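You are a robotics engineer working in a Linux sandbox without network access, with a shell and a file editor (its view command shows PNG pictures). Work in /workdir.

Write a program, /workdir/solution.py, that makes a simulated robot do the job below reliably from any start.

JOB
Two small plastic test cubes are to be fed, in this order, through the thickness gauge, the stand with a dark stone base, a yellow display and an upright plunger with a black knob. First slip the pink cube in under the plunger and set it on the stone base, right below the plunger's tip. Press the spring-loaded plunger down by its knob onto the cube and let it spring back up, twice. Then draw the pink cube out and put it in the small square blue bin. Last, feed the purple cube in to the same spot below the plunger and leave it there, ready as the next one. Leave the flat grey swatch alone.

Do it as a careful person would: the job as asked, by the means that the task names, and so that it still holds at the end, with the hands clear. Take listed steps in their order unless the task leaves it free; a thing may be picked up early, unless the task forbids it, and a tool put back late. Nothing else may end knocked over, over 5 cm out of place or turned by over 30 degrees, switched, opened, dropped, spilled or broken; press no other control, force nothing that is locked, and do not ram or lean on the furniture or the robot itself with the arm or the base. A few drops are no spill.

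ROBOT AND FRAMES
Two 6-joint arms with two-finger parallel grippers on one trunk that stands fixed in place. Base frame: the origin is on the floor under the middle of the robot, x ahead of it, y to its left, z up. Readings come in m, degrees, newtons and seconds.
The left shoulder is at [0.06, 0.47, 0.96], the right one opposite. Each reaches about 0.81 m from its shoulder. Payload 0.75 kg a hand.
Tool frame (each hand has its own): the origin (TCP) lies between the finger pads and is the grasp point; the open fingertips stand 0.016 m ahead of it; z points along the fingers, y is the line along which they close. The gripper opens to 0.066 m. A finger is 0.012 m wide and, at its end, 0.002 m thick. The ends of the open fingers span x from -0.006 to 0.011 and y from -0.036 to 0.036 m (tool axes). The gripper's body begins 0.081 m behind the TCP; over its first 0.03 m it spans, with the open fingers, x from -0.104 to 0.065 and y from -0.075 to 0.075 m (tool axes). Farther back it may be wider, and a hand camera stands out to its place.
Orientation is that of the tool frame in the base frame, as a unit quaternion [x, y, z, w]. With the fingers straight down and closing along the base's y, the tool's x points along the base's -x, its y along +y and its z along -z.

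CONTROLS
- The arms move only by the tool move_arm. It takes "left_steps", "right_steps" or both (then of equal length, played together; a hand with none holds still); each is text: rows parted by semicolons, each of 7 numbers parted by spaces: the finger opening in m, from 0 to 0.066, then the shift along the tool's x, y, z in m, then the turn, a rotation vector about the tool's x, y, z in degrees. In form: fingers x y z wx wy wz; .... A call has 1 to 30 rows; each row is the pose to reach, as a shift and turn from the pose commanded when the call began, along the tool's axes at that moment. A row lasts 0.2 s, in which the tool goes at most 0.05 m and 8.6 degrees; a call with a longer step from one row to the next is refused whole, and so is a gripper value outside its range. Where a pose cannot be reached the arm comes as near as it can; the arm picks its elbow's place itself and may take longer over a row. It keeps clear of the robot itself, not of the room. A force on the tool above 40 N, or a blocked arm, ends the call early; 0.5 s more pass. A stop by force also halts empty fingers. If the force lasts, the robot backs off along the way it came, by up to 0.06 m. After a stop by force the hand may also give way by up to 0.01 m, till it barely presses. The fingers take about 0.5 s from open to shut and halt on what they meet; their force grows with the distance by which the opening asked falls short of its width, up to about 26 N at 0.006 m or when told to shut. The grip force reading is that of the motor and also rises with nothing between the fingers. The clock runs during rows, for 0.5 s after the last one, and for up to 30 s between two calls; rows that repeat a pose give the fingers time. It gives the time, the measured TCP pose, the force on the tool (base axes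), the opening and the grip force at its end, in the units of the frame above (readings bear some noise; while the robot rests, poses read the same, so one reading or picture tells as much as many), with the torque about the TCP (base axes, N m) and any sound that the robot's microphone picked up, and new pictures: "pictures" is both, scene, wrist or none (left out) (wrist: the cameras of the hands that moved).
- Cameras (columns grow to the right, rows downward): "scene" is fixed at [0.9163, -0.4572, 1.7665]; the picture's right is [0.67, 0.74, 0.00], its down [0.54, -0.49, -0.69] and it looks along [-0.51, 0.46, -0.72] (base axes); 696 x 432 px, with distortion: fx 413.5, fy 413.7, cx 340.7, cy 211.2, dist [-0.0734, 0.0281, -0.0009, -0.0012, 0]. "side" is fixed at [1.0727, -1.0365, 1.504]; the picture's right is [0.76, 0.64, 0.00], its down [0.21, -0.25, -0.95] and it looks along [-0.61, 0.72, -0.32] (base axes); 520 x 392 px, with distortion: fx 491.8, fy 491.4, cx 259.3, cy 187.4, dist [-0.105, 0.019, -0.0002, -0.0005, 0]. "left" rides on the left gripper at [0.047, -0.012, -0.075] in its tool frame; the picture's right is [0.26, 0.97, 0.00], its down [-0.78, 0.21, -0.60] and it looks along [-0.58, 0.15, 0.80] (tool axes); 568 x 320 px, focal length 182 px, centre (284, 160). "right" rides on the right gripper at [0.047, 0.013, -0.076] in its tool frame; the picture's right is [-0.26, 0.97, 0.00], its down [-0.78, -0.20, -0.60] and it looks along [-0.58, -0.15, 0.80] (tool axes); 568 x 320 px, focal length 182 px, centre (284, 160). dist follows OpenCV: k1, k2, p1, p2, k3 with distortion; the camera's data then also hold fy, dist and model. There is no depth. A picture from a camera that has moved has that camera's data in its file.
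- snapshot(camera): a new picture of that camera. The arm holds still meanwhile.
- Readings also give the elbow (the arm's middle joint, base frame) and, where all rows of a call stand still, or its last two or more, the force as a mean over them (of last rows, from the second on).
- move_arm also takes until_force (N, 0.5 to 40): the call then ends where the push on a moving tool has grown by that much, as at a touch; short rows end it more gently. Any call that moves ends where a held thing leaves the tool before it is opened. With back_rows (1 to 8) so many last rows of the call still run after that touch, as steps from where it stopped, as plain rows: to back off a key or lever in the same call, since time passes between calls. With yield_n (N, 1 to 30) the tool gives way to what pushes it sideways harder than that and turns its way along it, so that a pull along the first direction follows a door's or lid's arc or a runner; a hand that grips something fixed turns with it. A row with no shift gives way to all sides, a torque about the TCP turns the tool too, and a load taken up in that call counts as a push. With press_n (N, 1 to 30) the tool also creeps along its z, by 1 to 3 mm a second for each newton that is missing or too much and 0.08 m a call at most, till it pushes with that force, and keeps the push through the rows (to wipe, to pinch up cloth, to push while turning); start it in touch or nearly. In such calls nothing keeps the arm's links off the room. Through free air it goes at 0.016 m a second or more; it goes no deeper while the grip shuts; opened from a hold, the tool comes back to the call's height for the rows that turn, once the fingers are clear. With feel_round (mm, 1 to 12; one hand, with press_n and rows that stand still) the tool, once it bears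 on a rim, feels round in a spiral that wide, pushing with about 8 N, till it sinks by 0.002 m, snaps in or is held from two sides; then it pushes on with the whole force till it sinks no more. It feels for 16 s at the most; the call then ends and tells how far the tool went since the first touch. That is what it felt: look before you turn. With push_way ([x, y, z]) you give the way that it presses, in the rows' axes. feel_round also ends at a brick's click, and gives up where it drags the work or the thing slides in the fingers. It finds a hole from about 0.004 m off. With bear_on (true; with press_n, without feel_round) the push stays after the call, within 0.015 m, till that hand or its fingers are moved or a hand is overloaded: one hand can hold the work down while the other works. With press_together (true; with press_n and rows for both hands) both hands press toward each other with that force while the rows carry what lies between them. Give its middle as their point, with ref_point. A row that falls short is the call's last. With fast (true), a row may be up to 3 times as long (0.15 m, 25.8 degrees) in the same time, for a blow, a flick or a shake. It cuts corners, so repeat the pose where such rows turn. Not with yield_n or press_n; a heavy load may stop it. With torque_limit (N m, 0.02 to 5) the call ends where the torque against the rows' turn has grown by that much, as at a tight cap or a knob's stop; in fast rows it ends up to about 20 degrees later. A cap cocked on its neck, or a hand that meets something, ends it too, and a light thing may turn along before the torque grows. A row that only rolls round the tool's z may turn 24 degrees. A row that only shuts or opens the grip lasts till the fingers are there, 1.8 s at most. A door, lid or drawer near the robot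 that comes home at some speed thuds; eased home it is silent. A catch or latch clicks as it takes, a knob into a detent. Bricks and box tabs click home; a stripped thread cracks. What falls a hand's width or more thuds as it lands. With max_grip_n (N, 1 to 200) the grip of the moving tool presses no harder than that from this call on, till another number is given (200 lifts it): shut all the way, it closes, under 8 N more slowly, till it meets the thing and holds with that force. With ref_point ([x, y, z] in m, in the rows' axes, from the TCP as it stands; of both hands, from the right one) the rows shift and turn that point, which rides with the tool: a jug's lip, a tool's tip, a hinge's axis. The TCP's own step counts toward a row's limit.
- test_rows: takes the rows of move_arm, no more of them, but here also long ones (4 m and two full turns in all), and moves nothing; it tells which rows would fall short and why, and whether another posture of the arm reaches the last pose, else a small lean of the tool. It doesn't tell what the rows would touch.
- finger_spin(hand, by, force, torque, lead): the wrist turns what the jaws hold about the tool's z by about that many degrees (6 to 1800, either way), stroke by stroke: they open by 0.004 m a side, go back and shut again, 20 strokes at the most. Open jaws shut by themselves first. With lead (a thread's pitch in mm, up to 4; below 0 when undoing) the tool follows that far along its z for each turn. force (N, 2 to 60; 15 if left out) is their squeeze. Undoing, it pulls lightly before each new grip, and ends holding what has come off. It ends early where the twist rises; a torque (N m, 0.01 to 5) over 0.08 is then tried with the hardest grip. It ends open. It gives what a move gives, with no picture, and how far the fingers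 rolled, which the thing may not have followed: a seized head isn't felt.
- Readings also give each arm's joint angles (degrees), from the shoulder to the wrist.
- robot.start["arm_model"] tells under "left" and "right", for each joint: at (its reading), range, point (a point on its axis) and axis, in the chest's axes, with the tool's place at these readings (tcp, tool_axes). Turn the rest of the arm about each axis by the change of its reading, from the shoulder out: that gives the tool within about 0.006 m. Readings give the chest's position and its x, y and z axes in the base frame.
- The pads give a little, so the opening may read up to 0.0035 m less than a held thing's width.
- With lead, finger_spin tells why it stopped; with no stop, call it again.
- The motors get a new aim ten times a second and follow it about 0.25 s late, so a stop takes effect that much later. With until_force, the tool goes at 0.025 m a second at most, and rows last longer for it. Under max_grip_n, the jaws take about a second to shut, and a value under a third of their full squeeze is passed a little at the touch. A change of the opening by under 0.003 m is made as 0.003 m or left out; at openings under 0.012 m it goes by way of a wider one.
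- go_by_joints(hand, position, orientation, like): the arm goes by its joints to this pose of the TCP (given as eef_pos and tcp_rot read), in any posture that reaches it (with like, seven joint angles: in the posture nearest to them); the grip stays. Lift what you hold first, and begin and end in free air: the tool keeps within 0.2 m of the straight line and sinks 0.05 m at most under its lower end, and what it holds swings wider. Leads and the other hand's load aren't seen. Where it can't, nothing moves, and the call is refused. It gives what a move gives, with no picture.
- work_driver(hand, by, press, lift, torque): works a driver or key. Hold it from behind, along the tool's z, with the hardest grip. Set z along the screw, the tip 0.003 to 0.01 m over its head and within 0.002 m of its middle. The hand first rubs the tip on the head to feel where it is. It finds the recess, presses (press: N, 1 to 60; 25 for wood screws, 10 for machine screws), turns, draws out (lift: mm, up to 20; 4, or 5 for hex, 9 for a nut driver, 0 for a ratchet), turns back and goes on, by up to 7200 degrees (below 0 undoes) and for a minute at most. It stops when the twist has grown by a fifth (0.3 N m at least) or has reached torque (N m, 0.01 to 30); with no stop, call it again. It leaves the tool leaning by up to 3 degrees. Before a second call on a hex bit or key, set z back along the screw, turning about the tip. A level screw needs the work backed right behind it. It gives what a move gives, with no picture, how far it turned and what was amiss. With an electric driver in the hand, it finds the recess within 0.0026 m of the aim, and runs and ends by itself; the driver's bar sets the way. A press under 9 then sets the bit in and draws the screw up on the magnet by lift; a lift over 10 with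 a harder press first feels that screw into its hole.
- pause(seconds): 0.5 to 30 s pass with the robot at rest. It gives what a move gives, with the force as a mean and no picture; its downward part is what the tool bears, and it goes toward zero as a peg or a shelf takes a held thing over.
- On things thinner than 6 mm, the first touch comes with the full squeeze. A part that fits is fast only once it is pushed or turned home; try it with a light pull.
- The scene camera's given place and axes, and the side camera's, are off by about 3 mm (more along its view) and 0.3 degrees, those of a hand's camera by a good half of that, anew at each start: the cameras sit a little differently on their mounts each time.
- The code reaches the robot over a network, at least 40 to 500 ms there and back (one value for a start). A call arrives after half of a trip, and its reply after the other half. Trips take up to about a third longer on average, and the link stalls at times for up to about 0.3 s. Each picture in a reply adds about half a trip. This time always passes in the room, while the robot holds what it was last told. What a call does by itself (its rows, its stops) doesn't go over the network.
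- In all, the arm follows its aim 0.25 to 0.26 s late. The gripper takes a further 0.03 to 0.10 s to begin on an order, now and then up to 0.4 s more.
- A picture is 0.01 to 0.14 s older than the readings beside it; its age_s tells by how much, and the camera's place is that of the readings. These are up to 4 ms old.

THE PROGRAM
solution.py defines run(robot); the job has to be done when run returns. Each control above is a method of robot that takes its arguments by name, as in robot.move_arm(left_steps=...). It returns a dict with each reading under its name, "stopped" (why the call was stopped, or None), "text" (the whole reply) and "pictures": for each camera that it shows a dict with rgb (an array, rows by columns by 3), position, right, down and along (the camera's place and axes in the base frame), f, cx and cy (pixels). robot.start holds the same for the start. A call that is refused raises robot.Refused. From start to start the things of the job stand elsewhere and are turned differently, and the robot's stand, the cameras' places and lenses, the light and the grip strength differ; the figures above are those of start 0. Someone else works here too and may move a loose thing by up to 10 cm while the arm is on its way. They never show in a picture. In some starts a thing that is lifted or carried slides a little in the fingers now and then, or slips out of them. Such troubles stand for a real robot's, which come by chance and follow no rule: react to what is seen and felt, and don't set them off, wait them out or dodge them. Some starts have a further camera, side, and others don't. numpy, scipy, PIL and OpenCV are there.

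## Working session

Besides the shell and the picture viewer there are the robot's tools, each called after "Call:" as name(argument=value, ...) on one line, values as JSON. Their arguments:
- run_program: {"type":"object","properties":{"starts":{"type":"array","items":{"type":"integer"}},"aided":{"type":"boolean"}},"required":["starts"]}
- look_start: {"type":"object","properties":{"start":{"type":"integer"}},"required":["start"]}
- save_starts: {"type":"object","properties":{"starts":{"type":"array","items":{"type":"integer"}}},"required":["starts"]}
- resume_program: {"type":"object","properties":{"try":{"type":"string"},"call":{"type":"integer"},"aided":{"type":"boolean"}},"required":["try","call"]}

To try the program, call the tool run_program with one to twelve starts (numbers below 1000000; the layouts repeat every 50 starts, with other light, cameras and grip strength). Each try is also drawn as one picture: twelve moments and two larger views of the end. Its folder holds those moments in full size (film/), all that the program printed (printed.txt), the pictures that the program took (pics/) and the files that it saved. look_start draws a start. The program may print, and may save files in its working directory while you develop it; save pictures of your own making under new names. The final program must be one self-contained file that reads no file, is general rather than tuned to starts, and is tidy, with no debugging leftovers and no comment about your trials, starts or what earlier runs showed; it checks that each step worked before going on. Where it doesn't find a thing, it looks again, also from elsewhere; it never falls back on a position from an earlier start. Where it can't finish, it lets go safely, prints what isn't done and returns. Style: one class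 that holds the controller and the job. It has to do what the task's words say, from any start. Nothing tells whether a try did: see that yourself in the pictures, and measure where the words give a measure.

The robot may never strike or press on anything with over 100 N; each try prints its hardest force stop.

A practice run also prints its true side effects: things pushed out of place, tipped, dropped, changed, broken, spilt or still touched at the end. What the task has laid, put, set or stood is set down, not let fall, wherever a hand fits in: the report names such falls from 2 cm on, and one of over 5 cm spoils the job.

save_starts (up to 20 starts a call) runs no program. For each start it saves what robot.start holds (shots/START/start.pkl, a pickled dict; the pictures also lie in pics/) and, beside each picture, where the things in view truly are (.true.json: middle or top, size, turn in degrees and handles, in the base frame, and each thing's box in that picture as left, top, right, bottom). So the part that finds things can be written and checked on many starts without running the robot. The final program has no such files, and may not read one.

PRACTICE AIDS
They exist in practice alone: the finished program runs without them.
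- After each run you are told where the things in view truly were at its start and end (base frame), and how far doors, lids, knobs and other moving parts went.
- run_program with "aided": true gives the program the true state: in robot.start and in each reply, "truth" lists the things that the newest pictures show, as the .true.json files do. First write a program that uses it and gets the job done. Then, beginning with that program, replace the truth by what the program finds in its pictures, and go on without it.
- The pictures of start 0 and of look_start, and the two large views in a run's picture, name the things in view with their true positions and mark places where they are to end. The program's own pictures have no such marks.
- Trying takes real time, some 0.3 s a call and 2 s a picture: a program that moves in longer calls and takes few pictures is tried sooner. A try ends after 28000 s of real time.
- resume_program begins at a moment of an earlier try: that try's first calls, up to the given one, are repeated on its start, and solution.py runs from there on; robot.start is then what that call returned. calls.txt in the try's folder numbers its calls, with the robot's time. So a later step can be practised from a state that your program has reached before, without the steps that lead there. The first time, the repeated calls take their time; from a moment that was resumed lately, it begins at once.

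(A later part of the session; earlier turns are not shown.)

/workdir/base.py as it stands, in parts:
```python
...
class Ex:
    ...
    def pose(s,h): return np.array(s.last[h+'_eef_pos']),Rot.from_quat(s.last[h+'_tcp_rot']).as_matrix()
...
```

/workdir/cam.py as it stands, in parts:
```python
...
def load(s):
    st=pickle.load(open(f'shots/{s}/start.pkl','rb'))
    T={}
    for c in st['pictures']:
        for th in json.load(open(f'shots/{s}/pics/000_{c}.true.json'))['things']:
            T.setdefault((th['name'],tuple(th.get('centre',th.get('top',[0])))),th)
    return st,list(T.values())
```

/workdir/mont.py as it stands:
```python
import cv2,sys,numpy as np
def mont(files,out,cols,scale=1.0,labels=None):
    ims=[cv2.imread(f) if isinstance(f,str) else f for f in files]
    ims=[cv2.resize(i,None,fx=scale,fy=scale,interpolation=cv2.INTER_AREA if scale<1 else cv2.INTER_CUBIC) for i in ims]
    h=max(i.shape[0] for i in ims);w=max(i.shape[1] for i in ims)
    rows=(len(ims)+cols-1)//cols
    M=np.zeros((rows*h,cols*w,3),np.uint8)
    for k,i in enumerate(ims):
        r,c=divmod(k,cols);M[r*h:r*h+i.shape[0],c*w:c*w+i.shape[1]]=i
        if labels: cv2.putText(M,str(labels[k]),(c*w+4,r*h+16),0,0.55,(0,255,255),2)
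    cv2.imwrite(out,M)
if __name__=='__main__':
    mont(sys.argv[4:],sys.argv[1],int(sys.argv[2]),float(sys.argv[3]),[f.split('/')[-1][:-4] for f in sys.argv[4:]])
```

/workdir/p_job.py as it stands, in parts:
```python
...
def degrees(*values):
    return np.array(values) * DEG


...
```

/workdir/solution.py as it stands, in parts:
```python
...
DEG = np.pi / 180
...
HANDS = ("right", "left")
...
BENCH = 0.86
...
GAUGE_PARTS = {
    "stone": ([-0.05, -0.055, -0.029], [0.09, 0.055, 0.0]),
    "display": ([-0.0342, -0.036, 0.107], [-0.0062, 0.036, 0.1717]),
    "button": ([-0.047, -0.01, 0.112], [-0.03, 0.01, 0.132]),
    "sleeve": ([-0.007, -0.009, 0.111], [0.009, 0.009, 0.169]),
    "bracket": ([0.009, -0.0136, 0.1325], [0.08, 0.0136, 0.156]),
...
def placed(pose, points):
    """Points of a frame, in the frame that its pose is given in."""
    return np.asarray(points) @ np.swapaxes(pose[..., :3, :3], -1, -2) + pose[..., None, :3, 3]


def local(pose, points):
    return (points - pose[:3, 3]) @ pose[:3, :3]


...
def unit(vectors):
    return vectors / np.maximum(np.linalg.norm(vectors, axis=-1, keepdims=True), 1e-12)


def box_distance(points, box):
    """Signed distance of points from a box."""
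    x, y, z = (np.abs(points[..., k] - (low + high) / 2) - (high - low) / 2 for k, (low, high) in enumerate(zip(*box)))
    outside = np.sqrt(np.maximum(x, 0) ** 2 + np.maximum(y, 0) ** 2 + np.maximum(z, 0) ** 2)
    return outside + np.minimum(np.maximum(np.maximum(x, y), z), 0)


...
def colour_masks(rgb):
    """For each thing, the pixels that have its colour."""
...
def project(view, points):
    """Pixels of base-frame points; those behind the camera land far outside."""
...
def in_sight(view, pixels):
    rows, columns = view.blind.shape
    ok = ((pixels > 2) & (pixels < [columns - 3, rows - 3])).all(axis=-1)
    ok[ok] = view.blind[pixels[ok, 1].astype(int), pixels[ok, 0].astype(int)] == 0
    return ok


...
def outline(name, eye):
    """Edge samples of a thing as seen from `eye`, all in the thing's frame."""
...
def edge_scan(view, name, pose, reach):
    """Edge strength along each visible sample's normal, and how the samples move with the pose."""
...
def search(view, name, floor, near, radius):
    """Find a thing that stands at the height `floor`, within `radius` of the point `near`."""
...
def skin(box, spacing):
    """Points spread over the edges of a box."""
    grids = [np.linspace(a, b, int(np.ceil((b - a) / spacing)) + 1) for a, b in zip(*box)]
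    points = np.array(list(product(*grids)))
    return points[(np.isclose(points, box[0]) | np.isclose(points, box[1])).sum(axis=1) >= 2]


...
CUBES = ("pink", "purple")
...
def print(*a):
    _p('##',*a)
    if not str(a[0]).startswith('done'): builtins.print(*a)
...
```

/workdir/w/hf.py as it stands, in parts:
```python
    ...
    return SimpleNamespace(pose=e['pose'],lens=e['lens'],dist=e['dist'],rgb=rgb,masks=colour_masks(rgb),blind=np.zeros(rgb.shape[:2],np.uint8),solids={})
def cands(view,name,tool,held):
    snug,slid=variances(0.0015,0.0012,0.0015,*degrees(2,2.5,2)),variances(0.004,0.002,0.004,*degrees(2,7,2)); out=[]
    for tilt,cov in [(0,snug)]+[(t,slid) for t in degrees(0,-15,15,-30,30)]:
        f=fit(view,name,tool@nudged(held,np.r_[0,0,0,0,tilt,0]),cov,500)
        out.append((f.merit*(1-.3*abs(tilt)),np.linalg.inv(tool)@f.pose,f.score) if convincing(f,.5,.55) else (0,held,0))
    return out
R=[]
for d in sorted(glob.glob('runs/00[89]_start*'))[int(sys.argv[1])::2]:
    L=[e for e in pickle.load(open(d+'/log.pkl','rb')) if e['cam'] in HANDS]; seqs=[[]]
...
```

```bash
cd /workdir && python3 sm.py 010
```

```text
010_start7 F30 ('r', '18.3') pi1.8 | pi0.8 | pi0.9 | | MOVED-pink[162, 131, -32]@231 LOST'pink'@275 pu2.3 |
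010_start8 F27 ('r', '15.0') pi0.5 | pi0.6 | pi1.0 | | pu1.6 |
010_start9 F23 ('r', '3.6') pi0.4 | pi0.3 | pi0.4 | MOVED-bin[-14, -9, 1]@109 MOVED-bin[12, 10, 0]@113 | pu1.3 |
010_start10 F29 ('r', '17.4') pi1.1 | pi0.5 | pi0.6 | | slide[4.0, 0.0, -4.0]/22@176 slide[-4.0, -0.0, 5.0]/-21@181 pu1.1 |
010_start11 F29 ('r', '2.5') pi1.2 | pi1.2 | pi1.9 | | pu0.5 |
010_start13 F28 ('r', '8.3') MOVED-pink[-54, -18, 0]@23 pi1.5 | pi2.1 | pi1.9 | slide[2.0, 0.0, -2.0]/7@182 | MOVED-pink[163, 128, -31]@205 pu0.6 |
```

```bash
cd /workdir && grep -E "^\[(231|275)\] look" runs/010_start7/dbg.txt | cut -c1-200; grep -E "^\[(205)\] look" runs/010_start13/dbg.txt | cut -c1-200; grep -E "^\[(109|113)\] look" runs/010_start9/dbg.txt | cut -c1-200; cat > zc.py <<'E'
# zc.py out run:t:name[:cam] ...  zoomed crop round a thing
import sys,pickle,cv2,numpy as np
from types import SimpleNamespace
import solution as S
from mont import mont
ims=[];names=[]
for a in sys.argv[2:]:
    r,t,n,*cam=a.split(':'); L=[e for e in pickle.load(open(f'runs/{r}/log.pkl','rb')) if (e['cam'] in cam if cam else e['cam'] in S.HANDS)]
    e=L[int(np.argmin([abs(e['t']-float(t)) for e in L]))]; v=SimpleNamespace(pose=e['pose'],lens=e['lens'],dist=e['dist'])
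    p=e['held'][1] if e['held'] and e['held'][0]==n else e['things'][n]
    px=S.project(v,S.placed(p,S.outline(n,S.local(p,v.pose[:3,3]))[0])); c=px.mean(0); h=max(20,np.abs(px-c).max()*1.5); k=160/h
    M=np.array([[k,0,160-k*c[0]],[0,k,160-k*c[1]]]); im=cv2.warpAffine(e['rgb'][:,:,::-1].copy(),M,(320,320),flags=cv2.INTER_CUBIC)
    for x,y in px@M[:,:2].T+M[:,2]: cv2.circle(im,(int(x),int(y)),1,(0,255,0) if n in e['seen'] else (0,0,255),-1)
    ims.append(im); names.append(f"{r[-7:]} {e['t']:.0f} {e['cam']}")
mont(ims,sys.argv[1],4,1.0,names)
E
python3 zc.py w/a.png 010_start7:231:pink:scene 010_start13:205:pink:scene 010_start9:109:bin 010_start10:176:purple
```

```text
[231] look right (0.2s) bin [600.5, -34.5, 860.9]/55 gauge [517.5, 133.9, 891.3]/0 pink [677.1, 263.5, 870.0]/47 purple [397.1, 83.3, 870.8]/51 err [0.5, 0.2, -0.8, -1.7, 0.5, -2.0] [1.8, -0.1, -1.2]
[275] look right (0.2s) bin [601.3, -35.8, 859.8]/56 gauge [517.4, 133.6, 891.3]/0 purple [514.8, 133.1, 901.7]/35 LOST {'pink'} err [0.5, 0.2, -0.8, -1.9, 0.6, -1.8] [1.9, 0.2, -1.5]
[205] look right (0.3s) gauge [514.6, -10.9, 890.5]/-0 pink [675.6, 116.5, 869.8]/42 purple [393.4, 12.9, 869.0]/82 err [0.7, -0.1, -0.2, -3.0, 1.4, 0.2] [-1.1, -0.7, -0.3]
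[109] look right (0.1s) gauge [519.7, -2.6, 891.0]/0 err [-0.1, 0.2, -0.3, 0.7, -0.7, -2.4] [2.5, 1.0, -2.4]
[109] look scene (0.3s) bin [558.9, -219.3, 860.0]/39 purple [328.3, -56.0, 870.3]/44 
[113] look right (0.2s) bin [571.4, -209.5, 859.8]/39 gauge [519.8, -2.6, 891.0]/0 pink [518.9, -2.7, 901.6]/0 err [-0.1, 0.2, -0.3, 0.6, -0.7, -2.5] [2.5, 1.0, -2.3]
```

View /workdir/w/a.png

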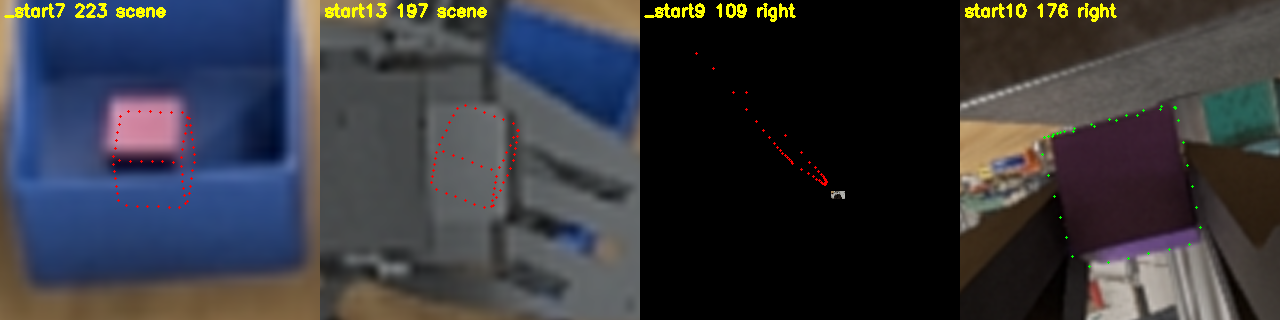

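```bash
cd /workdir && python3 zc.py w/a.png 010_start7:231:pink 010_start13:205:pink 010_start9:109:bin:scene 010_start9:0:bin:scene
```

```text
(no output)
```

View /workdir/w/a.png

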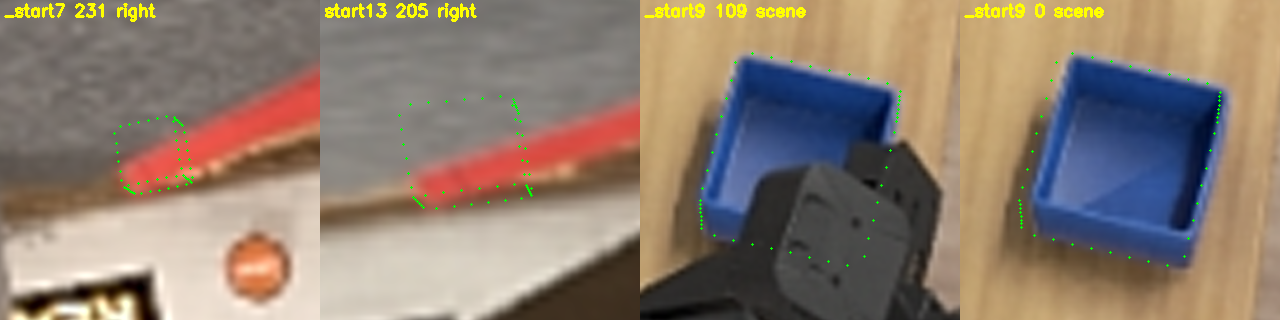

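```bash
cd /workdir && cat > w/st.py <<'E'
import sys; sys.path.insert(0,'.')
import pickle,glob,numpy as np
import solution as S
from solution import *
def mk(e):
    rgb=e['rgb'].astype(np.float32)
    return SimpleNamespace(pose=e['pose'],lens=e['lens'],dist=e['dist'],rgb=rgb,masks=colour_masks(rgb),blind=e['blind'],solids={},slack=(.001,.3*DEG) if e['cam'] in HANDS else (.004,.3*DEG))
R=[]
for d in sorted(glob.glob('runs/0[01][089]_start*'))[int(sys.argv[1])::2]:
    for i,e in enumerate(pickle.load(open(d+'/log.pkl','rb'))):
        v=mk(e); g=e['things']['gauge']
        for n in CUBES:
            full=v.masks[n].copy()
            for hide in (0,1):
                if hide:
                    if n not in e['things']: continue
                    c=e['things'][n]
                    if local(g,c[:3,3])[0]>.13 and local(g,c[:3,3])[1]>.08: continue
                    px=project(v,placed(c,skin(([-.02]*3,[.02]*3),.04))); m=np.zeros_like(full); cv2.fillConvexPoly(m,cv2.convexHull(px.astype(np.int32)),1); v.masks[n]=full*(1-m)
                v.solids={'gauge':g,'bin':e['things']['bin']}
                for floor,rad in ((BENCH,.45),(g[2,3],.12)):
                    f=search(v,n,floor,g[:3,3],rad)
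                    if not f: continue
                    p=f.pose[:3,3]; on=box_distance(local(g,p)*[1,1,0],GAUGE_PARTS['stone'])<=0; el=unit(v.pose[:3,3]-p)[2]
                    if on!=(floor>BENCH) or el<.17: continue
                    sc=edge_scan(v,n,f.pose,2); mid=sc.inside.mean(0); out=mid+(sc.inside-mid)*2*1.45; ok=in_sight(v,out); x,y=np.rint(out[ok]).astype(int).T
                    spill=full[y,x].mean() if len(x) else 0
                    dist=np.linalg.norm((f.pose-e['things'][n])[:3,3]) if n in e['things'] else 9
                    R.append((d[5:],round(e['t']),e['cam'],n,hide,round(dist,3),local(g,p).round(2).tolist(),*np.round([f.score,f.fill,f.merit,f.share,spill,el],2).tolist()))
pickle.dump(R,open(f'w/st{sys.argv[1]}.pkl','wb'))
E
export OMP_NUM_THREADS=1; timeout 570 python3 w/st.py 0 & timeout 570 python3 w/st.py 1; wait; python3 - <<'E'
import pickle,numpy as np
R=pickle.load(open('w/st0.pkl','rb'))+pickle.load(open('w/st1.pkl','rb'))
bad=lambda r: r[5]>.02 or (r[6][0]>.13 and r[6][1]>.08)
for n in ('pink','purple'):
  for fixed in (0,1):
    T=np.array([r[7:] for r in R if not bad(r) and not r[4] and r[3]==n and (r[2] in('scene','side'))==fixed])
    print(n,fixed,len(T),'pct 1,5,50,99 [score fill merit share spill el]\n',np.percentile(T,[1,5,50,99],axis=0).round(2))
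seen=set()
for r in R:
    if bad(r) and r[:4] not in seen: seen.add(r[:4]); print(r)
E
```

```text
pink 0 154 pct 1,5,50,99 [score fill merit share spill el]
 [[0.62 0.71 0.77 0.6  0.06 0.22]
 [0.93 0.89 1.31 1.   0.07 0.31]
 [1.   1.   1.96 1.   0.24 0.49]
 [1.   1.   2.28 1.   0.38 0.66]]
pink 1 51 pct 1,5,50,99 [score fill merit share spill el]
 [[0.64 0.8  1.16 0.89 0.06 0.66]
 [0.72 0.91 1.37 1.   0.08 0.66]
 [1.   1.   1.93 1.   0.22 0.76]
 [1.   1.   2.32 1.   0.33 0.98]]
purple 0 118 pct 1,5,50,99 [score fill merit share spill el]
 [[0.67 0.76 1.26 0.56 0.01 0.18]
 [0.83 0.87 1.44 0.61 0.07 0.21]
 [1.   1.   2.09 1.   0.16 0.41]
 [1.   1.   3.28 1.   0.74 0.83]]
purple 1 87 pct 1,5,50,99 [score fill merit share spill el]
 [[0.85 0.96 1.71 1.   0.04 0.45]
 [0.9  1.   1.81 1.   0.06 0.48]
 [1.   1.   2.76 1.   0.1  0.79]
 [1.   1.   3.13 1.   0.33 0.98]]
('009_start5', 111, 'scene', 'pink', 0, np.float64(0.162), [0.08, 0.14, -0.03], 0.55, 0.76, 0.93, 0.61, 0.58, 0.74)
('010_start13', 205, 'right', 'pink', 0, np.float64(0.001), [0.16, 0.13, -0.03], 0.63, 0.97, 1.45, 0.65, 0.17, 0.18)
('008_start4', 191, 'scene', 'pink', 0, np.float64(0.257), [0.23, -0.1, -0.03], 0.68, 1.0, 1.23, 1.0, 0.35, 0.74)
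('010_start7', 231, 'right', 'pink', 0, np.float64(0.001), [0.16, 0.13, -0.03], 0.7, 0.68, 1.64, 0.74, 0.18, 0.19)
```

```bash
cd /workdir && python3 - <<'E'
s=open('w/hf.py').read()
s=s.replace("f.score) if convincing","tight(view,name,f.pose)) if convincing").replace("runs/00[89]_start*","runs/0[01][089]_start*")
s=s.replace("def cands(","""def tight(view,name,pose):
    sc=edge_scan(view,name,pose,2); mid=sc.inside.mean(0); x,y=np.rint(mid+(sc.inside-mid)*2*.88).astype(int).T
    return view.masks[name][y,x].mean()
def cands(""")
open('w/hf.py','w').write(s)
E
export OMP_NUM_THREADS=1; python3 w/hf.py 0 & python3 w/hf.py 1; wait; python3 - <<'E'
import pickle,numpy as np
R=pickle.load(open('w/hf0.pkl','rb'))+pickle.load(open('w/hf1.pkl','rb'))
for off in (100,1,.3,0.01):
  for trust in (1,1.1,1.2,1.35):
    o=f'{off} {trust}'
    for kind in (0,1):
        E=[];nf=0
        for k,c in R:
            if k!=kind: continue
            m=[x[0]*(off+x[2]) for x in c]; m[0]*=trust; b=c[int(np.argmax(m))]; nf+=max(m)==0
            E.append((np.linalg.norm(b[1][:3])*1000,abs(np.degrees(b[1][4]))))
        E=np.array(E); o+=f' | n{len(E)} none{nf} med {np.median(E[:,0]):.1f} >2mm {(E[:,0]>2).sum()} >3.5mm {(E[:,0]>3.5).sum()} >8deg {(E[:,1]>8).sum()}'
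    print(o)
E
```

```text
100 1 | n160 none6 med 1.0 >2mm 15 >3.5mm 2 >8deg 10 | n160 none5 med 1.3 >2mm 37 >3.5mm 7 >8deg 28
100 1.1 | n160 none6 med 0.9 >2mm 11 >3.5mm 1 >8deg 5 | n160 none5 med 1.3 >2mm 43 >3.5mm 8 >8deg 30
100 1.2 | n160 none6 med 0.9 >2mm 12 >3.5mm 1 >8deg 3 | n160 none5 med 1.4 >2mm 48 >3.5mm 12 >8deg 34
100 1.35 | n160 none6 med 0.9 >2mm 11 >3.5mm 1 >8deg 3 | n160 none5 med 1.5 >2mm 57 >3.5mm 19 >8deg 37
1 1 | n160 none6 med 1.0 >2mm 15 >3.5mm 1 >8deg 10 | n160 none5 med 1.3 >2mm 37 >3.5mm 6 >8deg 29
1 1.1 | n160 none6 med 0.9 >2mm 12 >3.5mm 1 >8deg 6 | n160 none5 med 1.3 >2mm 44 >3.5mm 7 >8deg 31
1 1.2 | n160 none6 med 0.9 >2mm 12 >3.5mm 1 >8deg 3 | n160 none5 med 1.4 >2mm 50 >3.5mm 11 >8deg 34
1 1.35 | n160 none6 med 0.9 >2mm 11 >3.5mm 1 >8deg 3 | n160 none5 med 1.5 >2mm 56 >3.5mm 18 >8deg 36
0.3 1 | n160 none6 med 1.0 >2mm 15 >3.5mm 1 >8deg 10 | n160 none5 med 1.3 >2mm 37 >3.5mm 6 >8deg 29
0.3 1.1 | n160 none6 med 0.9 >2mm 12 >3.5mm 1 >8deg 6 | n160 none5 med 1.3 >2mm 45 >3.5mm 7 >8deg 30
0.3 1.2 | n160 none6 med 0.9 >2mm 12 >3.5mm 1 >8deg 3 | n160 none5 med 1.4 >2mm 50 >3.5mm 11 >8deg 34
0.3 1.35 | n160 none6 med 0.9 >2mm 11 >3.5mm 1 >8deg 3 | n160 none5 med 1.5 >2mm 56 >3.5mm 18 >8deg 36
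0.01 1 | n160 none6 med 1.0 >2mm 15 >3.5mm 1 >8deg 10 | n160 none5 med 1.3 >2mm 37 >3.5mm 6 >8deg 29
0.01 1.1 | n160 none6 med 0.9 >2mm 12 >3.5mm 1 >8deg 6 | n160 none5 med 1.3 >2mm 45 >3.5mm 7 >8deg 30
0.01 1.2 | n160 none6 med 0.9 >2mm 12 >3.5mm 1 >8deg 4 | n160 none5 med 1.4 >2mm 50 >3.5mm 11 >8deg 34
0.01 1.35 | n160 none6 med 0.9 >2mm 11 >3.5mm 1 >8deg 3 | n160 none5 med 1.5 >2mm 56 >3.5mm 18 >8deg 36
```

```bash
cd /workdir && wc -l p_*.py && cat build.sh && cat p_geom.py
```

```text
  124 p_arm.py
   50 p_dbg.py
  107 p_geom.py
  920 p_job.py
  324 p_vision.py
 1525 total
cd /workdir; cat p_geom.py p_vision.py p_arm.py p_job.py > solution.py
[ "$1" = dbg ] && cat p_dbg.py >> solution.py
python3 -c "import solution"
"""Feed two test cubes through a thickness gauge with a two-armed robot.

The things are found by fitting edge models to the pictures. Every hand picture
of the gauge also refines the arm's joint offsets, so that the hand can be put
where it is wanted although its readings are several degrees off.

Poses are 4 x 4 matrices in the base frame; lengths are in m, angles in radians.
"""
from functools import partial
from itertools import chain, combinations, product
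from types import SimpleNamespace

import cv2
import numpy as np
from scipy.ndimage import gaussian_filter1d, minimum_filter
from scipy.spatial.transform import Rotation

DEG = np.pi / 180
UP = np.array([0.0, 0.0, 1.0])
HANDS = ("right", "left")

# The things, each in its own frame. The gauge's origin is on the stone under
# the plunger's tip, with x toward the column and z up. Boxes are (low, high).
BENCH = 0.86
CUBE = 0.02
STONE_HEIGHT = 0.031
BIN_HEIGHT = 0.045
BIN_HALF = 0.041
BIN_WALL = 0.003
BIN_FLOOR = 0.004
CUBE_BOX = ([-CUBE / 2] * 3, [CUBE / 2] * 3)
BIN_BOX = ([-BIN_HALF, -BIN_HALF, 0.0], [BIN_HALF, BIN_HALF, BIN_HEIGHT])
PLUNGER_GAP = 0.055
KNOB_TOP = 0.249
GAUGE_PARTS = {
    "stone": ([-0.05, -0.055, -0.029], [0.09, 0.055, 0.0]),
    "display": ([-0.0342, -0.036, 0.107], [-0.0062, 0.036, 0.1717]),
    "button": ([-0.047, -0.01, 0.112], [-0.03, 0.01, 0.132]),
    "sleeve": ([-0.007, -0.009, 0.111], [0.009, 0.009, 0.169]),
    "bracket": ([0.009, -0.0136, 0.1325], [0.08, 0.0136, 0.156]),
    "column": ([0.0546, -0.011, 0.0], [0.0766, 0.011, 0.1915]),
    "plunger": ([-0.0038, -0.0038, 0.056], [0.0038, 0.0038, 0.238]),
    "knob": ([-0.0128, -0.0128, 0.238], [0.0128, 0.0128, KNOB_TOP]),
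}
SOLIDS = {"gauge": [GAUGE_PARTS[part] for part in ("stone", "display", "column")],
          "bin": [BIN_BOX], "pink": [CUBE_BOX], "purple": [CUBE_BOX]}
SCREEN = SimpleNamespace(x=-0.0364, half=0.0321, low=0.1397, high=0.1635, bezel=0.0027)


# ---------------------------------------------------------------- geometry

def frame(rotation=np.eye(3), position=(0.0, 0.0, 0.0)):
    """Pose, or stack of poses, from rotation and position."""
    pose = np.zeros(np.broadcast_shapes(np.shape(rotation)[:-2], np.shape(position)[:-1]) + (4, 4))
    pose[..., :3, :3], pose[..., :3, 3], pose[..., 3, 3] = rotation, position, 1.0
    return pose


def turn(axis, angle):
    """Rotation, or stack of rotations, about axis 0, 1 or 2."""
    b, c = (axis + 1) % 3, (axis + 2) % 3
    rotation = np.zeros(np.shape(angle) + (3, 3))
    rotation[..., axis, axis] = 1.0
    rotation[..., b, b] = rotation[..., c, c] = np.cos(angle)
    rotation[..., c, b], rotation[..., b, c] = np.sin(angle), -np.sin(angle)
    return rotation


def nudged(pose, step):
    """The pose after a shift and a turn along its own axes."""
    return pose @ frame(Rotation.from_rotvec(step[3:]).as_matrix(), step[:3])


def step_between(first, second):
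    """The shift and turn that `nudged` needs to take `first` to `second`."""
    change = np.linalg.inv(first) @ second
    return np.r_[change[:3, 3], Rotation.from_matrix(change[:3, :3]).as_rotvec()]


def shifted(pose, shift):
    return frame(pose[..., :3, :3], pose[..., :3, 3] + shift)


def placed(pose, points):
    """Points of a frame, in the frame that its pose is given in."""
    return np.asarray(points) @ np.swapaxes(pose[..., :3, :3], -1, -2) + pose[..., None, :3, 3]


def local(pose, points):
    return (points - pose[:3, 3]) @ pose[:3, :3]


def heading(pose):
    return np.arctan2(pose[1, 0], pose[0, 0])


def unit(vectors):
    return vectors / np.maximum(np.linalg.norm(vectors, axis=-1, keepdims=True), 1e-12)


def box_distance(points, box):
    """Signed distance of points from a box."""
    x, y, z = (np.abs(points[..., k] - (low + high) / 2) - (high - low) / 2 for k, (low, high) in enumerate(zip(*box)))
    outside = np.sqrt(np.maximum(x, 0) ** 2 + np.maximum(y, 0) ** 2 + np.maximum(z, 0) ** 2)
    return outside + np.minimum(np.maximum(np.maximum(x, y), z), 0)
```

```bash
cd /workdir && cat p_vision.py
```

```text
# ------------------------------------------------------------------ vision

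# Colours, as polygons in the plane (log of red over green, log of blue over green).
COLOURS = {
    "pink": ((0.15, 0.03), (0.22, 0.17), (0.4, 0.27), (0.95, 0.27), (0.95, -0.2), (0.55, -0.16)),
    "purple": ((0.02, 0.13), (0.02, 1.3), (1.2, 1.3), (1.2, 0.3), (0.33, 0.3), (0.12, 0.16)),
    "bin": ((-0.33, 0.17), (-0.05, 0.48), (-0.26, 2.0), (-2.9, 2.0), (-2.9, 0.45)),
    "gauge": ((0.14, -0.457), (-0.05, -0.6), (-0.1, -2.9), (0.324, -2.9), (0.27, -1.3)),
}
# Mixes of red, green and blue that fall off when going outward across an edge.
ANY_EDGE = (0.0, 0.0, 0.0)
YELLOW = (0.21, 0.49, -0.7)
BLUE = (-0.7, 0.0, 0.7)
LIGHT = (0.33, 0.33, 0.33)
DARK = (-0.45, -0.45, -0.1)
CUBE_CUES = {"pink": (0.75, -1.3, 0.55), "purple": (0.35, -1.25, 0.9)}
CREASE_WEIGHT = 0.3
EDGE_SWELL = 0.5


def colour_masks(rgb):
    """For each thing, the pixels that have its colour."""
    logs = np.log(cv2.GaussianBlur(rgb, (0, 0), 0.7) + 2)
    x, y = np.moveaxis(np.rint(100 * (logs[..., ::2] - logs[..., 1:2] + 3)).clip(0, 499).astype(int), 2, 0)
    masks = {}
    for name, polygon in COLOURS.items():
        table = cv2.fillPoly(np.zeros((500, 500), np.uint8), [np.int32(100 * np.add(polygon, 3))], 1)
        masks[name] = table[y, x] * (logs.max(axis=2) > np.log(24))
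    return masks


def make_view(picture, slack=(0.004, 0.3 * DEG)):
    """A picture with its camera, whose place and direction are in doubt by `slack`.

    `blind` marks the pixels that the hand covers; `solids` are the things that may hide others.
    """
    axes = np.stack([picture["right"], picture["down"], picture["along"]], axis=1)
    rgb = np.asarray(picture["rgb"], np.float32)
    lens = np.array([[picture["f"], 0, picture["cx"] - 0.5],
                     [0, picture.get("fy", picture["f"]), picture["cy"] - 0.5], [0, 0, 1]])
    return SimpleNamespace(
        pose=frame(Rotation.from_matrix(axes).as_matrix(), picture["position"]), lens=lens,
        dist=np.array(picture.get("dist", np.zeros(5)), float), slack=slack, rgb=rgb,
        masks=colour_masks(rgb), blind=np.zeros(rgb.shape[:2], np.uint8), solids={})


def project(view, points):
    """Pixels of base-frame points; those behind the camera land far outside."""
    seen = local(view.pose, np.asarray(points))
    x, y = np.clip(seen[..., :2] / np.maximum(seen[..., 2:], 1e-3), -30, 30).T
    k1, k2, p1, p2, k3 = view.dist
    r2 = np.minimum(x * x + y * y, 2.0)
    radial = 1 + r2 * (k1 + r2 * (k2 + r2 * k3))
    bent = np.stack([x * radial + 2 * p1 * x * y + p2 * (r2 + 2 * x * x),
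                     y * radial + 2 * p2 * x * y + p1 * (r2 + 2 * y * y)], axis=-1)
    return bent * view.lens.diagonal()[:2] + view.lens[:2, 2]


def ray(view, pixel):
    """Base-frame way through a pixel, scaled to a depth of 1."""
    flat = cv2.undistortPoints(np.array([[pixel]], float), view.lens, view.dist)[0, 0]
    return view.pose[:3, :3] @ np.r_[flat, 1.0]


def blind_out(view, corners, grow=0.002):
    """Mark the pixels covered by a convex body as blind."""
    grown = (corners[:, None] + grow * np.vstack([np.eye(3), -np.eye(3)])).reshape(-1, 3)
    cv2.fillConvexPoly(view.blind, cv2.convexHull(project(view, grown).astype(np.int32)), 1)


def in_sight(view, pixels):
    rows, columns = view.blind.shape
    ok = ((pixels > 2) & (pixels < [columns - 3, rows - 3])).all(axis=-1)
    ok[ok] = view.blind[pixels[ok, 1].astype(int), pixels[ok, 0].astype(int)] == 0
    return ok


def blobs(view, name):
    """Middle and area of the patches of a thing's colour, the largest first."""
    mask = cv2.morphologyEx(view.masks[name] & ~view.blind, cv2.MORPH_OPEN, np.ones((3, 3), np.uint8))
    mask = cv2.morphologyEx(mask, cv2.MORPH_CLOSE, np.ones((3, 3), np.uint8))
    found = []
    for contour in cv2.findContours(mask, cv2.RETR_EXTERNAL, cv2.CHAIN_APPROX_NONE)[0]:
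        hull = cv2.moments(cv2.convexHull(contour))
        if hull["m00"] >= 8 and cv2.contourArea(contour) > 0.3 * hull["m00"]:
            middle = np.array([hull["m10"], hull["m01"]]) / hull["m00"]
            found.append((middle, hull["m00"] + len(contour) / 2))
    return sorted(found, key=lambda blob: -blob[1])


def box_edges(box, radius, eye, count, cue, creases=True):
    """Visible edges of a rounded box: (points, tangent, outward way, cue, weight)."""
    low, high, edges = np.add(box[0], radius), np.subtract(box[1], radius), []
    for along, side_b, side_c in product(range(3), (-1, 1), (-1, 1)):
        b, c = (along + 1) % 3, (along + 2) % 3
        tangent, face_b, face_c = np.eye(3)[along], side_b * np.eye(3)[b], side_c * np.eye(3)[c]
        points = np.tile(np.where(face_b + face_c > 0, high, low), (count, 1))
        points[:, along] += (high - low)[along] * (np.arange(count) + 0.5) / count
        look = (eye - points[0]) * (1 - tangent)
        sees_b, sees_c = look @ face_b > radius, look @ face_c > radius
        if sees_b != sees_c:
            outward = unit(look @ face_b * face_c - look @ face_c * face_b) * (1 if sees_b else -1)
            edges.append((points + radius * outward, tangent, outward, cue, 1.0))
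        elif sees_b and creases:
            edges.append((points + radius * unit(face_b + face_c), tangent, face_b - face_c,
                          ANY_EDGE, CREASE_WEIGHT))
    return edges


def rod_edges(box, eye, count, cue, ends):
    """Visible edges of the upright cylinder that fills a box."""
    (low, high), edges = np.array(box), []
    radius, foot = (high[0] - low[0]) / 2, np.r_[(low + high)[:2] / 2, 0.0]
    look = unit((eye - foot) * [1, 1, 0])
    across = np.array([-look[1], look[0], 0.0])
    heights = np.outer(low[2] + (high[2] - low[2]) * (np.arange(count) + 0.5) / count, UP)
    for side in (-1, 1):
        edges.append((foot + side * radius * across + heights, UP, side * across, cue, 1.0))
    for end, angle in product(ends, (-0.5, 0.0, 0.5)):
        height = high[2] if end > 0 else low[2]
        spoke = (np.cos(angle) * look + np.sin(angle) * across) * (-1 if (eye[2] - height) * end > 0 else 1)
        edges.append(((foot + radius * spoke + height * UP)[None], np.array([-spoke[1], spoke[0], 0.0]),
                      end * UP, cue, 1.0))
    return edges


def screen_edges():
    """Both edges of the black frame round the gauge's screen."""
    edges = []
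    for (inset, cue), side in product(((0.0, DARK), (SCREEN.bezel, LIGHT)), (-1, 1)):
        half, low, high = SCREEN.half - inset, SCREEN.low + inset, SCREEN.high - inset
        level = [(SCREEN.x, y, high if side > 0 else low) for y in np.linspace(-0.8, 0.8, 6) * half]
        upright = [(SCREEN.x, side * half, z) for z in np.linspace(low, high, 5)[1:4]]
        edges += [(np.array(level), np.eye(3)[1], side * UP, cue, 1.0),
                  (np.array(upright), UP, side * np.eye(3)[1], cue, 1.0)]
    return edges


def stacked(edges):
    counts = [len(edge[0]) for edge in edges]
    return [np.vstack([edge[0] for edge in edges])] + [
        np.repeat([edge[k] for edge in edges], counts, axis=0) for k in range(1, 5)]


def behind(points, eye, box, grow):
    """Which points a box, grown by a margin, hides from the eye."""
    way = points - eye + 1e-12
    near, far = (np.subtract(box[0], grow) - eye) / way, (np.add(box[1], grow) - eye) / way
    enter, leave = np.minimum(near, far).max(1), np.maximum(near, far).min(1)
    return (enter < leave) & (enter < 1) & (leave > 0)


def outline(name, eye):
    """Edge samples of a thing as seen from `eye`, all in the thing's frame."""
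    if name == "bin":
        return stacked(box_edges(BIN_BOX, 0.002, eye, 8, BLUE, creases=False))
    if name in CUBE_CUES:
        return stacked(box_edges(CUBE_BOX, 0.0006, eye, 6, CUBE_CUES[name]))
    knob = rod_edges(GAUGE_PARTS["knob"], eye, 3, DARK, (-1, 1))
    if name == "knob":
        return stacked(knob)
    parts = {
        "stone": box_edges(GAUGE_PARTS["stone"], 0.002, eye, 8, DARK),
        "display": box_edges(GAUGE_PARTS["display"], 0.0085, eye, 6, YELLOW, creases=False),
        "bracket": box_edges(GAUGE_PARTS["bracket"], 0.0005, eye, 2, DARK, creases=False),
        "column": rod_edges(GAUGE_PARTS["column"], eye, 10, ANY_EDGE, (1,)),
        "plunger": rod_edges(GAUGE_PARTS["plunger"], eye, 12, ANY_EDGE, ()),
        "knob": knob,
    }
    if unit(eye - [SCREEN.x, 0.0, SCREEN.low])[0] < -0.35:
        parts["display"] += screen_edges()
    owner = np.concatenate([[part] * len(edge[0]) for part in parts for edge in parts[part]])
    samples = stacked(sum(parts.values(), []))
    hidden = np.any([behind(samples[0], eye, box, 0.001) & (owner != part)
                     for part, box in GAUGE_PARTS.items()], axis=0)
    return [field[~hidden] for field in samples]


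def edge_scan(view, name, pose, reach):
    """Edge strength along each visible sample's normal, and how the samples move with the pose."""
    eye = view.pose[:3, 3]
    points, tangents, outward, cues, weights = outline(name, local(pose, eye))
    places = placed(pose, points)
    pixels = project(view, places)
    ok = in_sight(view, pixels)
    for other, place in view.solids.items():
        if other != name:
            for box in SOLIDS[other]:
                ok &= ~behind(local(place, places), local(place, eye), box, -0.002)
    if ok.sum() < 10:
        return None

    def motion(way):
        return (project(view, placed(pose, points + 1e-5 * way)) - pixels) / 1e-5

    along = unit(motion(tangents))
    normals = along[:, ::-1] * [-1, 1]
    normals *= np.sign((motion(outward) * normals).sum(1))[:, None]
    slopes = np.stack([(motion(axis) * normals).sum(1) for axis in np.eye(3)], axis=1)
    offsets = np.arange(-reach - 0.5, reach + 0.6, 0.5)
    lines = pixels[ok, None] + offsets[:, None] * normals[ok, None]
    colours = sum(cv2.remap(view.rgb, (lines + k * along[ok, None]).astype(np.float32), None,
                            cv2.INTER_CUBIC, borderMode=cv2.BORDER_REPLICATE) for k in (-1, 0, 1)) / 3
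    fall = colours[:, :-2] - colours[:, 2:]
    strength = np.where(cues[ok].any(axis=1)[:, None], np.einsum("nsc,nc->ns", fall, cues[ok]).clip(0),
                        np.sqrt((fall ** 2).mean(axis=2)))
    return SimpleNamespace(offsets=offsets[1:-1], strength=strength / (strength + 12),
                           jacobian=np.c_[slopes, np.cross(points, slopes)][ok], weights=weights[ok],
                           share=ok.mean(), inside=(pixels + pixels.mean(axis=0))[ok] / 2)


def colour_fill(view, name, scan):
    """Share of the points half way inside an outline that have the thing's colour."""
    x, y = np.rint(scan.inside[in_sight(view, scan.inside)]).astype(int).T
    return view.masks[name][y, x].mean() if name != "gauge" and name in view.masks and len(x) else 1.0


def best_shift(scan, cov, draws):
    """Small change of pose that puts most samples on edges, by the cross-entropy method."""
    random, mean, samples = np.random.default_rng(0), np.zeros(6), np.arange(len(scan.weights))
    for blur in np.geomspace(scan.offsets[-1] / 3, 1.0, 9):
        gain = gaussian_filter1d(scan.strength ** 2, blur, axis=1) * scan.weights[:, None]
        gain[:, [0, -1]] = 0
        steps = mean + random.standard_normal((draws, 6)) @ np.linalg.cholesky(cov + 1e-14 * np.eye(6)).T
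        index = np.rint(2 * (steps @ scan.jacobian.T + scan.offsets[-1])).astype(int)
        score = gain[samples, index.clip(0, len(scan.offsets) - 1)].sum(axis=1)
        elite = steps[np.argsort(-score)[:max(draws // 16, 20)]]
        mean, cov = elite.mean(axis=0), 1.3 * np.cov(elite.T)
    return mean


def nearest_edges(scan):
    """Offset, to a part of a pixel, and strength of the edge next to each sample."""
    samples, last = np.arange(len(scan.weights)), len(scan.offsets) - 2
    peak = (scan.strength * np.exp(-0.2 * scan.offsets ** 2)).argmax(axis=1).clip(1, last)
    for _ in range(2):
        peak = (peak - 1 + np.argmax([scan.strength[samples, peak + k] for k in (-1, 0, 1)], 0)).clip(1, last)
    before, top, after = (scan.strength[samples, peak + k] for k in (-1, 0, 1))
    fine = 0.5 * (before - after) / np.minimum(before - 2 * top + after, -1e-6)
    return scan.offsets[peak] + 0.5 * fine.clip(-1, 1), top


def fit(view, name, guess, cov, draws=1000):
    """Fit a thing's edges to a picture, from a guess with covariance `cov` along its own axes.

    Gives the pose, the information that the picture holds on it and the change from the guess
    that the picture alone asks for. `share` tells how much of the outline is in sight, `score`
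    how much of that lies on edges and `fill` how well the colour agrees. None if out of sight.
    """
    pose, scan = guess, edge_scan(view, name, guess, 2)
    if scan is None:
        return None
    spread = np.sqrt(np.einsum("ni,ij,nj->n", scan.jacobian, cov, scan.jacobian).mean())
    for scale in (1.0, 0.35, 0.12):
        if scale * spread > 0.5:
            scan = edge_scan(view, name, pose, int(np.clip(2.5 * scale * spread, 3, 36)))
            if scan is None:
                return None
            pose = nudged(pose, best_shift(scan, cov * scale ** 2, draws))
    prior = np.linalg.inv(cov)
    for _ in range(3):
        scan = edge_scan(view, name, pose, 3)
        if scan is None:
            return None
        offsets, strength = nearest_edges(scan)
        rim = scan.weights > CREASE_WEIGHT  # blur widens or narrows the whole outline a little
        gone, step, swell = step_between(guess, pose), np.zeros(6), 0.0
        for softness in (1.0, 0.6, 0.4, 0.4):
            misses = offsets - scan.jacobian @ step - swell * rim
            weights = scan.weights * (strength / 0.4) ** 2 / (1 + (misses / softness) ** 2)
            pull = weights * rim / (weights @ rim + EDGE_SWELL ** -2)
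            weighted = scan.jacobian.T * weights - np.outer(scan.jacobian.T @ (weights * rim), pull)
            information = weighted @ scan.jacobian
            step = np.linalg.solve(information + prior, weighted @ offsets - prior @ gone)
            swell = pull @ (offsets - scan.jacobian @ step)
        pose = nudged(pose, step)
    on_edge = (np.abs(misses) < 0.9) & (strength > 0.22)
    change = np.linalg.solve(information + 1e-3 * np.eye(6), (information + prior) @ step_between(guess, pose))
    return SimpleNamespace(pose=pose, information=information, change=change, share=scan.share,
                           score=np.average(on_edge, weights=scan.weights ** 2), fill=colour_fill(view, name, scan),
                           merit=np.average(weights / scan.weights, weights=scan.weights))


def convincing(found, share, score):
    return bool(found) and found.share > share and found.score > score and found.fill > 0.55


def search(view, name, floor, near, radius):
    """Find a thing that stands at the height `floor`, within `radius` of the point `near`."""
    size, rise, period = {"gauge": (0.058, 0.14 + STONE_HEIGHT, 360),
                          "bin": (0.09, BIN_HEIGHT / 2, 90)}.get(name, (0.0245, CUBE / 2, 90))
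    middle = {"gauge": [-0.02, 0.0, 0.14], "bin": [0.0, 0.0, rise]}.get(name, [0.0, 0.0, 0.0])
    eye, slack, best, tried = view.pose[:3, 3], view.slack, None, 0
    for pixel, area in blobs(view, name):
        way = ray(view, pixel)
        by_size = view.lens[0, 0] * size * np.sqrt(np.linalg.norm(way) / area)
        doubt = np.hypot(slack[0], slack[1] * by_size) + 0.1 * size
        weights = np.array([(way[2] / doubt) ** 2, (0.2 * by_size) ** -2])
        depth = weights @ [(floor + rise - eye[2]) / way[2], by_size] / weights.sum()
        centre = eye + depth * way
        if (not 0.68 < by_size / max(depth, 1e-6) < 1.9 or abs(centre[2] - floor - rise) > 3 * doubt
                or np.linalg.norm((centre - near)[:2]) > radius or tried == 3):
            continue
        tried += 1
        for yaw in np.arange(0, period, 15) * DEG:
            rotation = turn(2, yaw)
            away = rotation.T @ way / np.sqrt(weights.sum())
            cov = np.diag([(0.12 * size) ** 2] * 3 + [(slack[1] + 0.6 * DEG) ** 2] * 2 + [(8 * DEG) ** 2])
            cov[:3, :3] += np.outer(away, away)
            guess = frame(rotation, centre - rotation @ middle)
            guess, cov = settled_on(guess, cov, floor + rise - middle[2], np.hypot(slack[0], slack[1] * depth))
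            found = fit(view, name, guess, cov, draws=320)
            if (convincing(found, 0.4 if name == "gauge" else 0.55, 0.55)
                    and (not best or found.merit > best.merit)):
                best = found
    return best


def settled_on(guess, cov, height, doubt):
    """An upright guess and its covariance, given that its origin lies at a known height."""
    gain = cov[:, 2] / (cov[2, 2] + doubt ** 2)
    return nudged(guess, gain * (height - guess[2, 3])), cov - np.outer(gain, cov[2])
```

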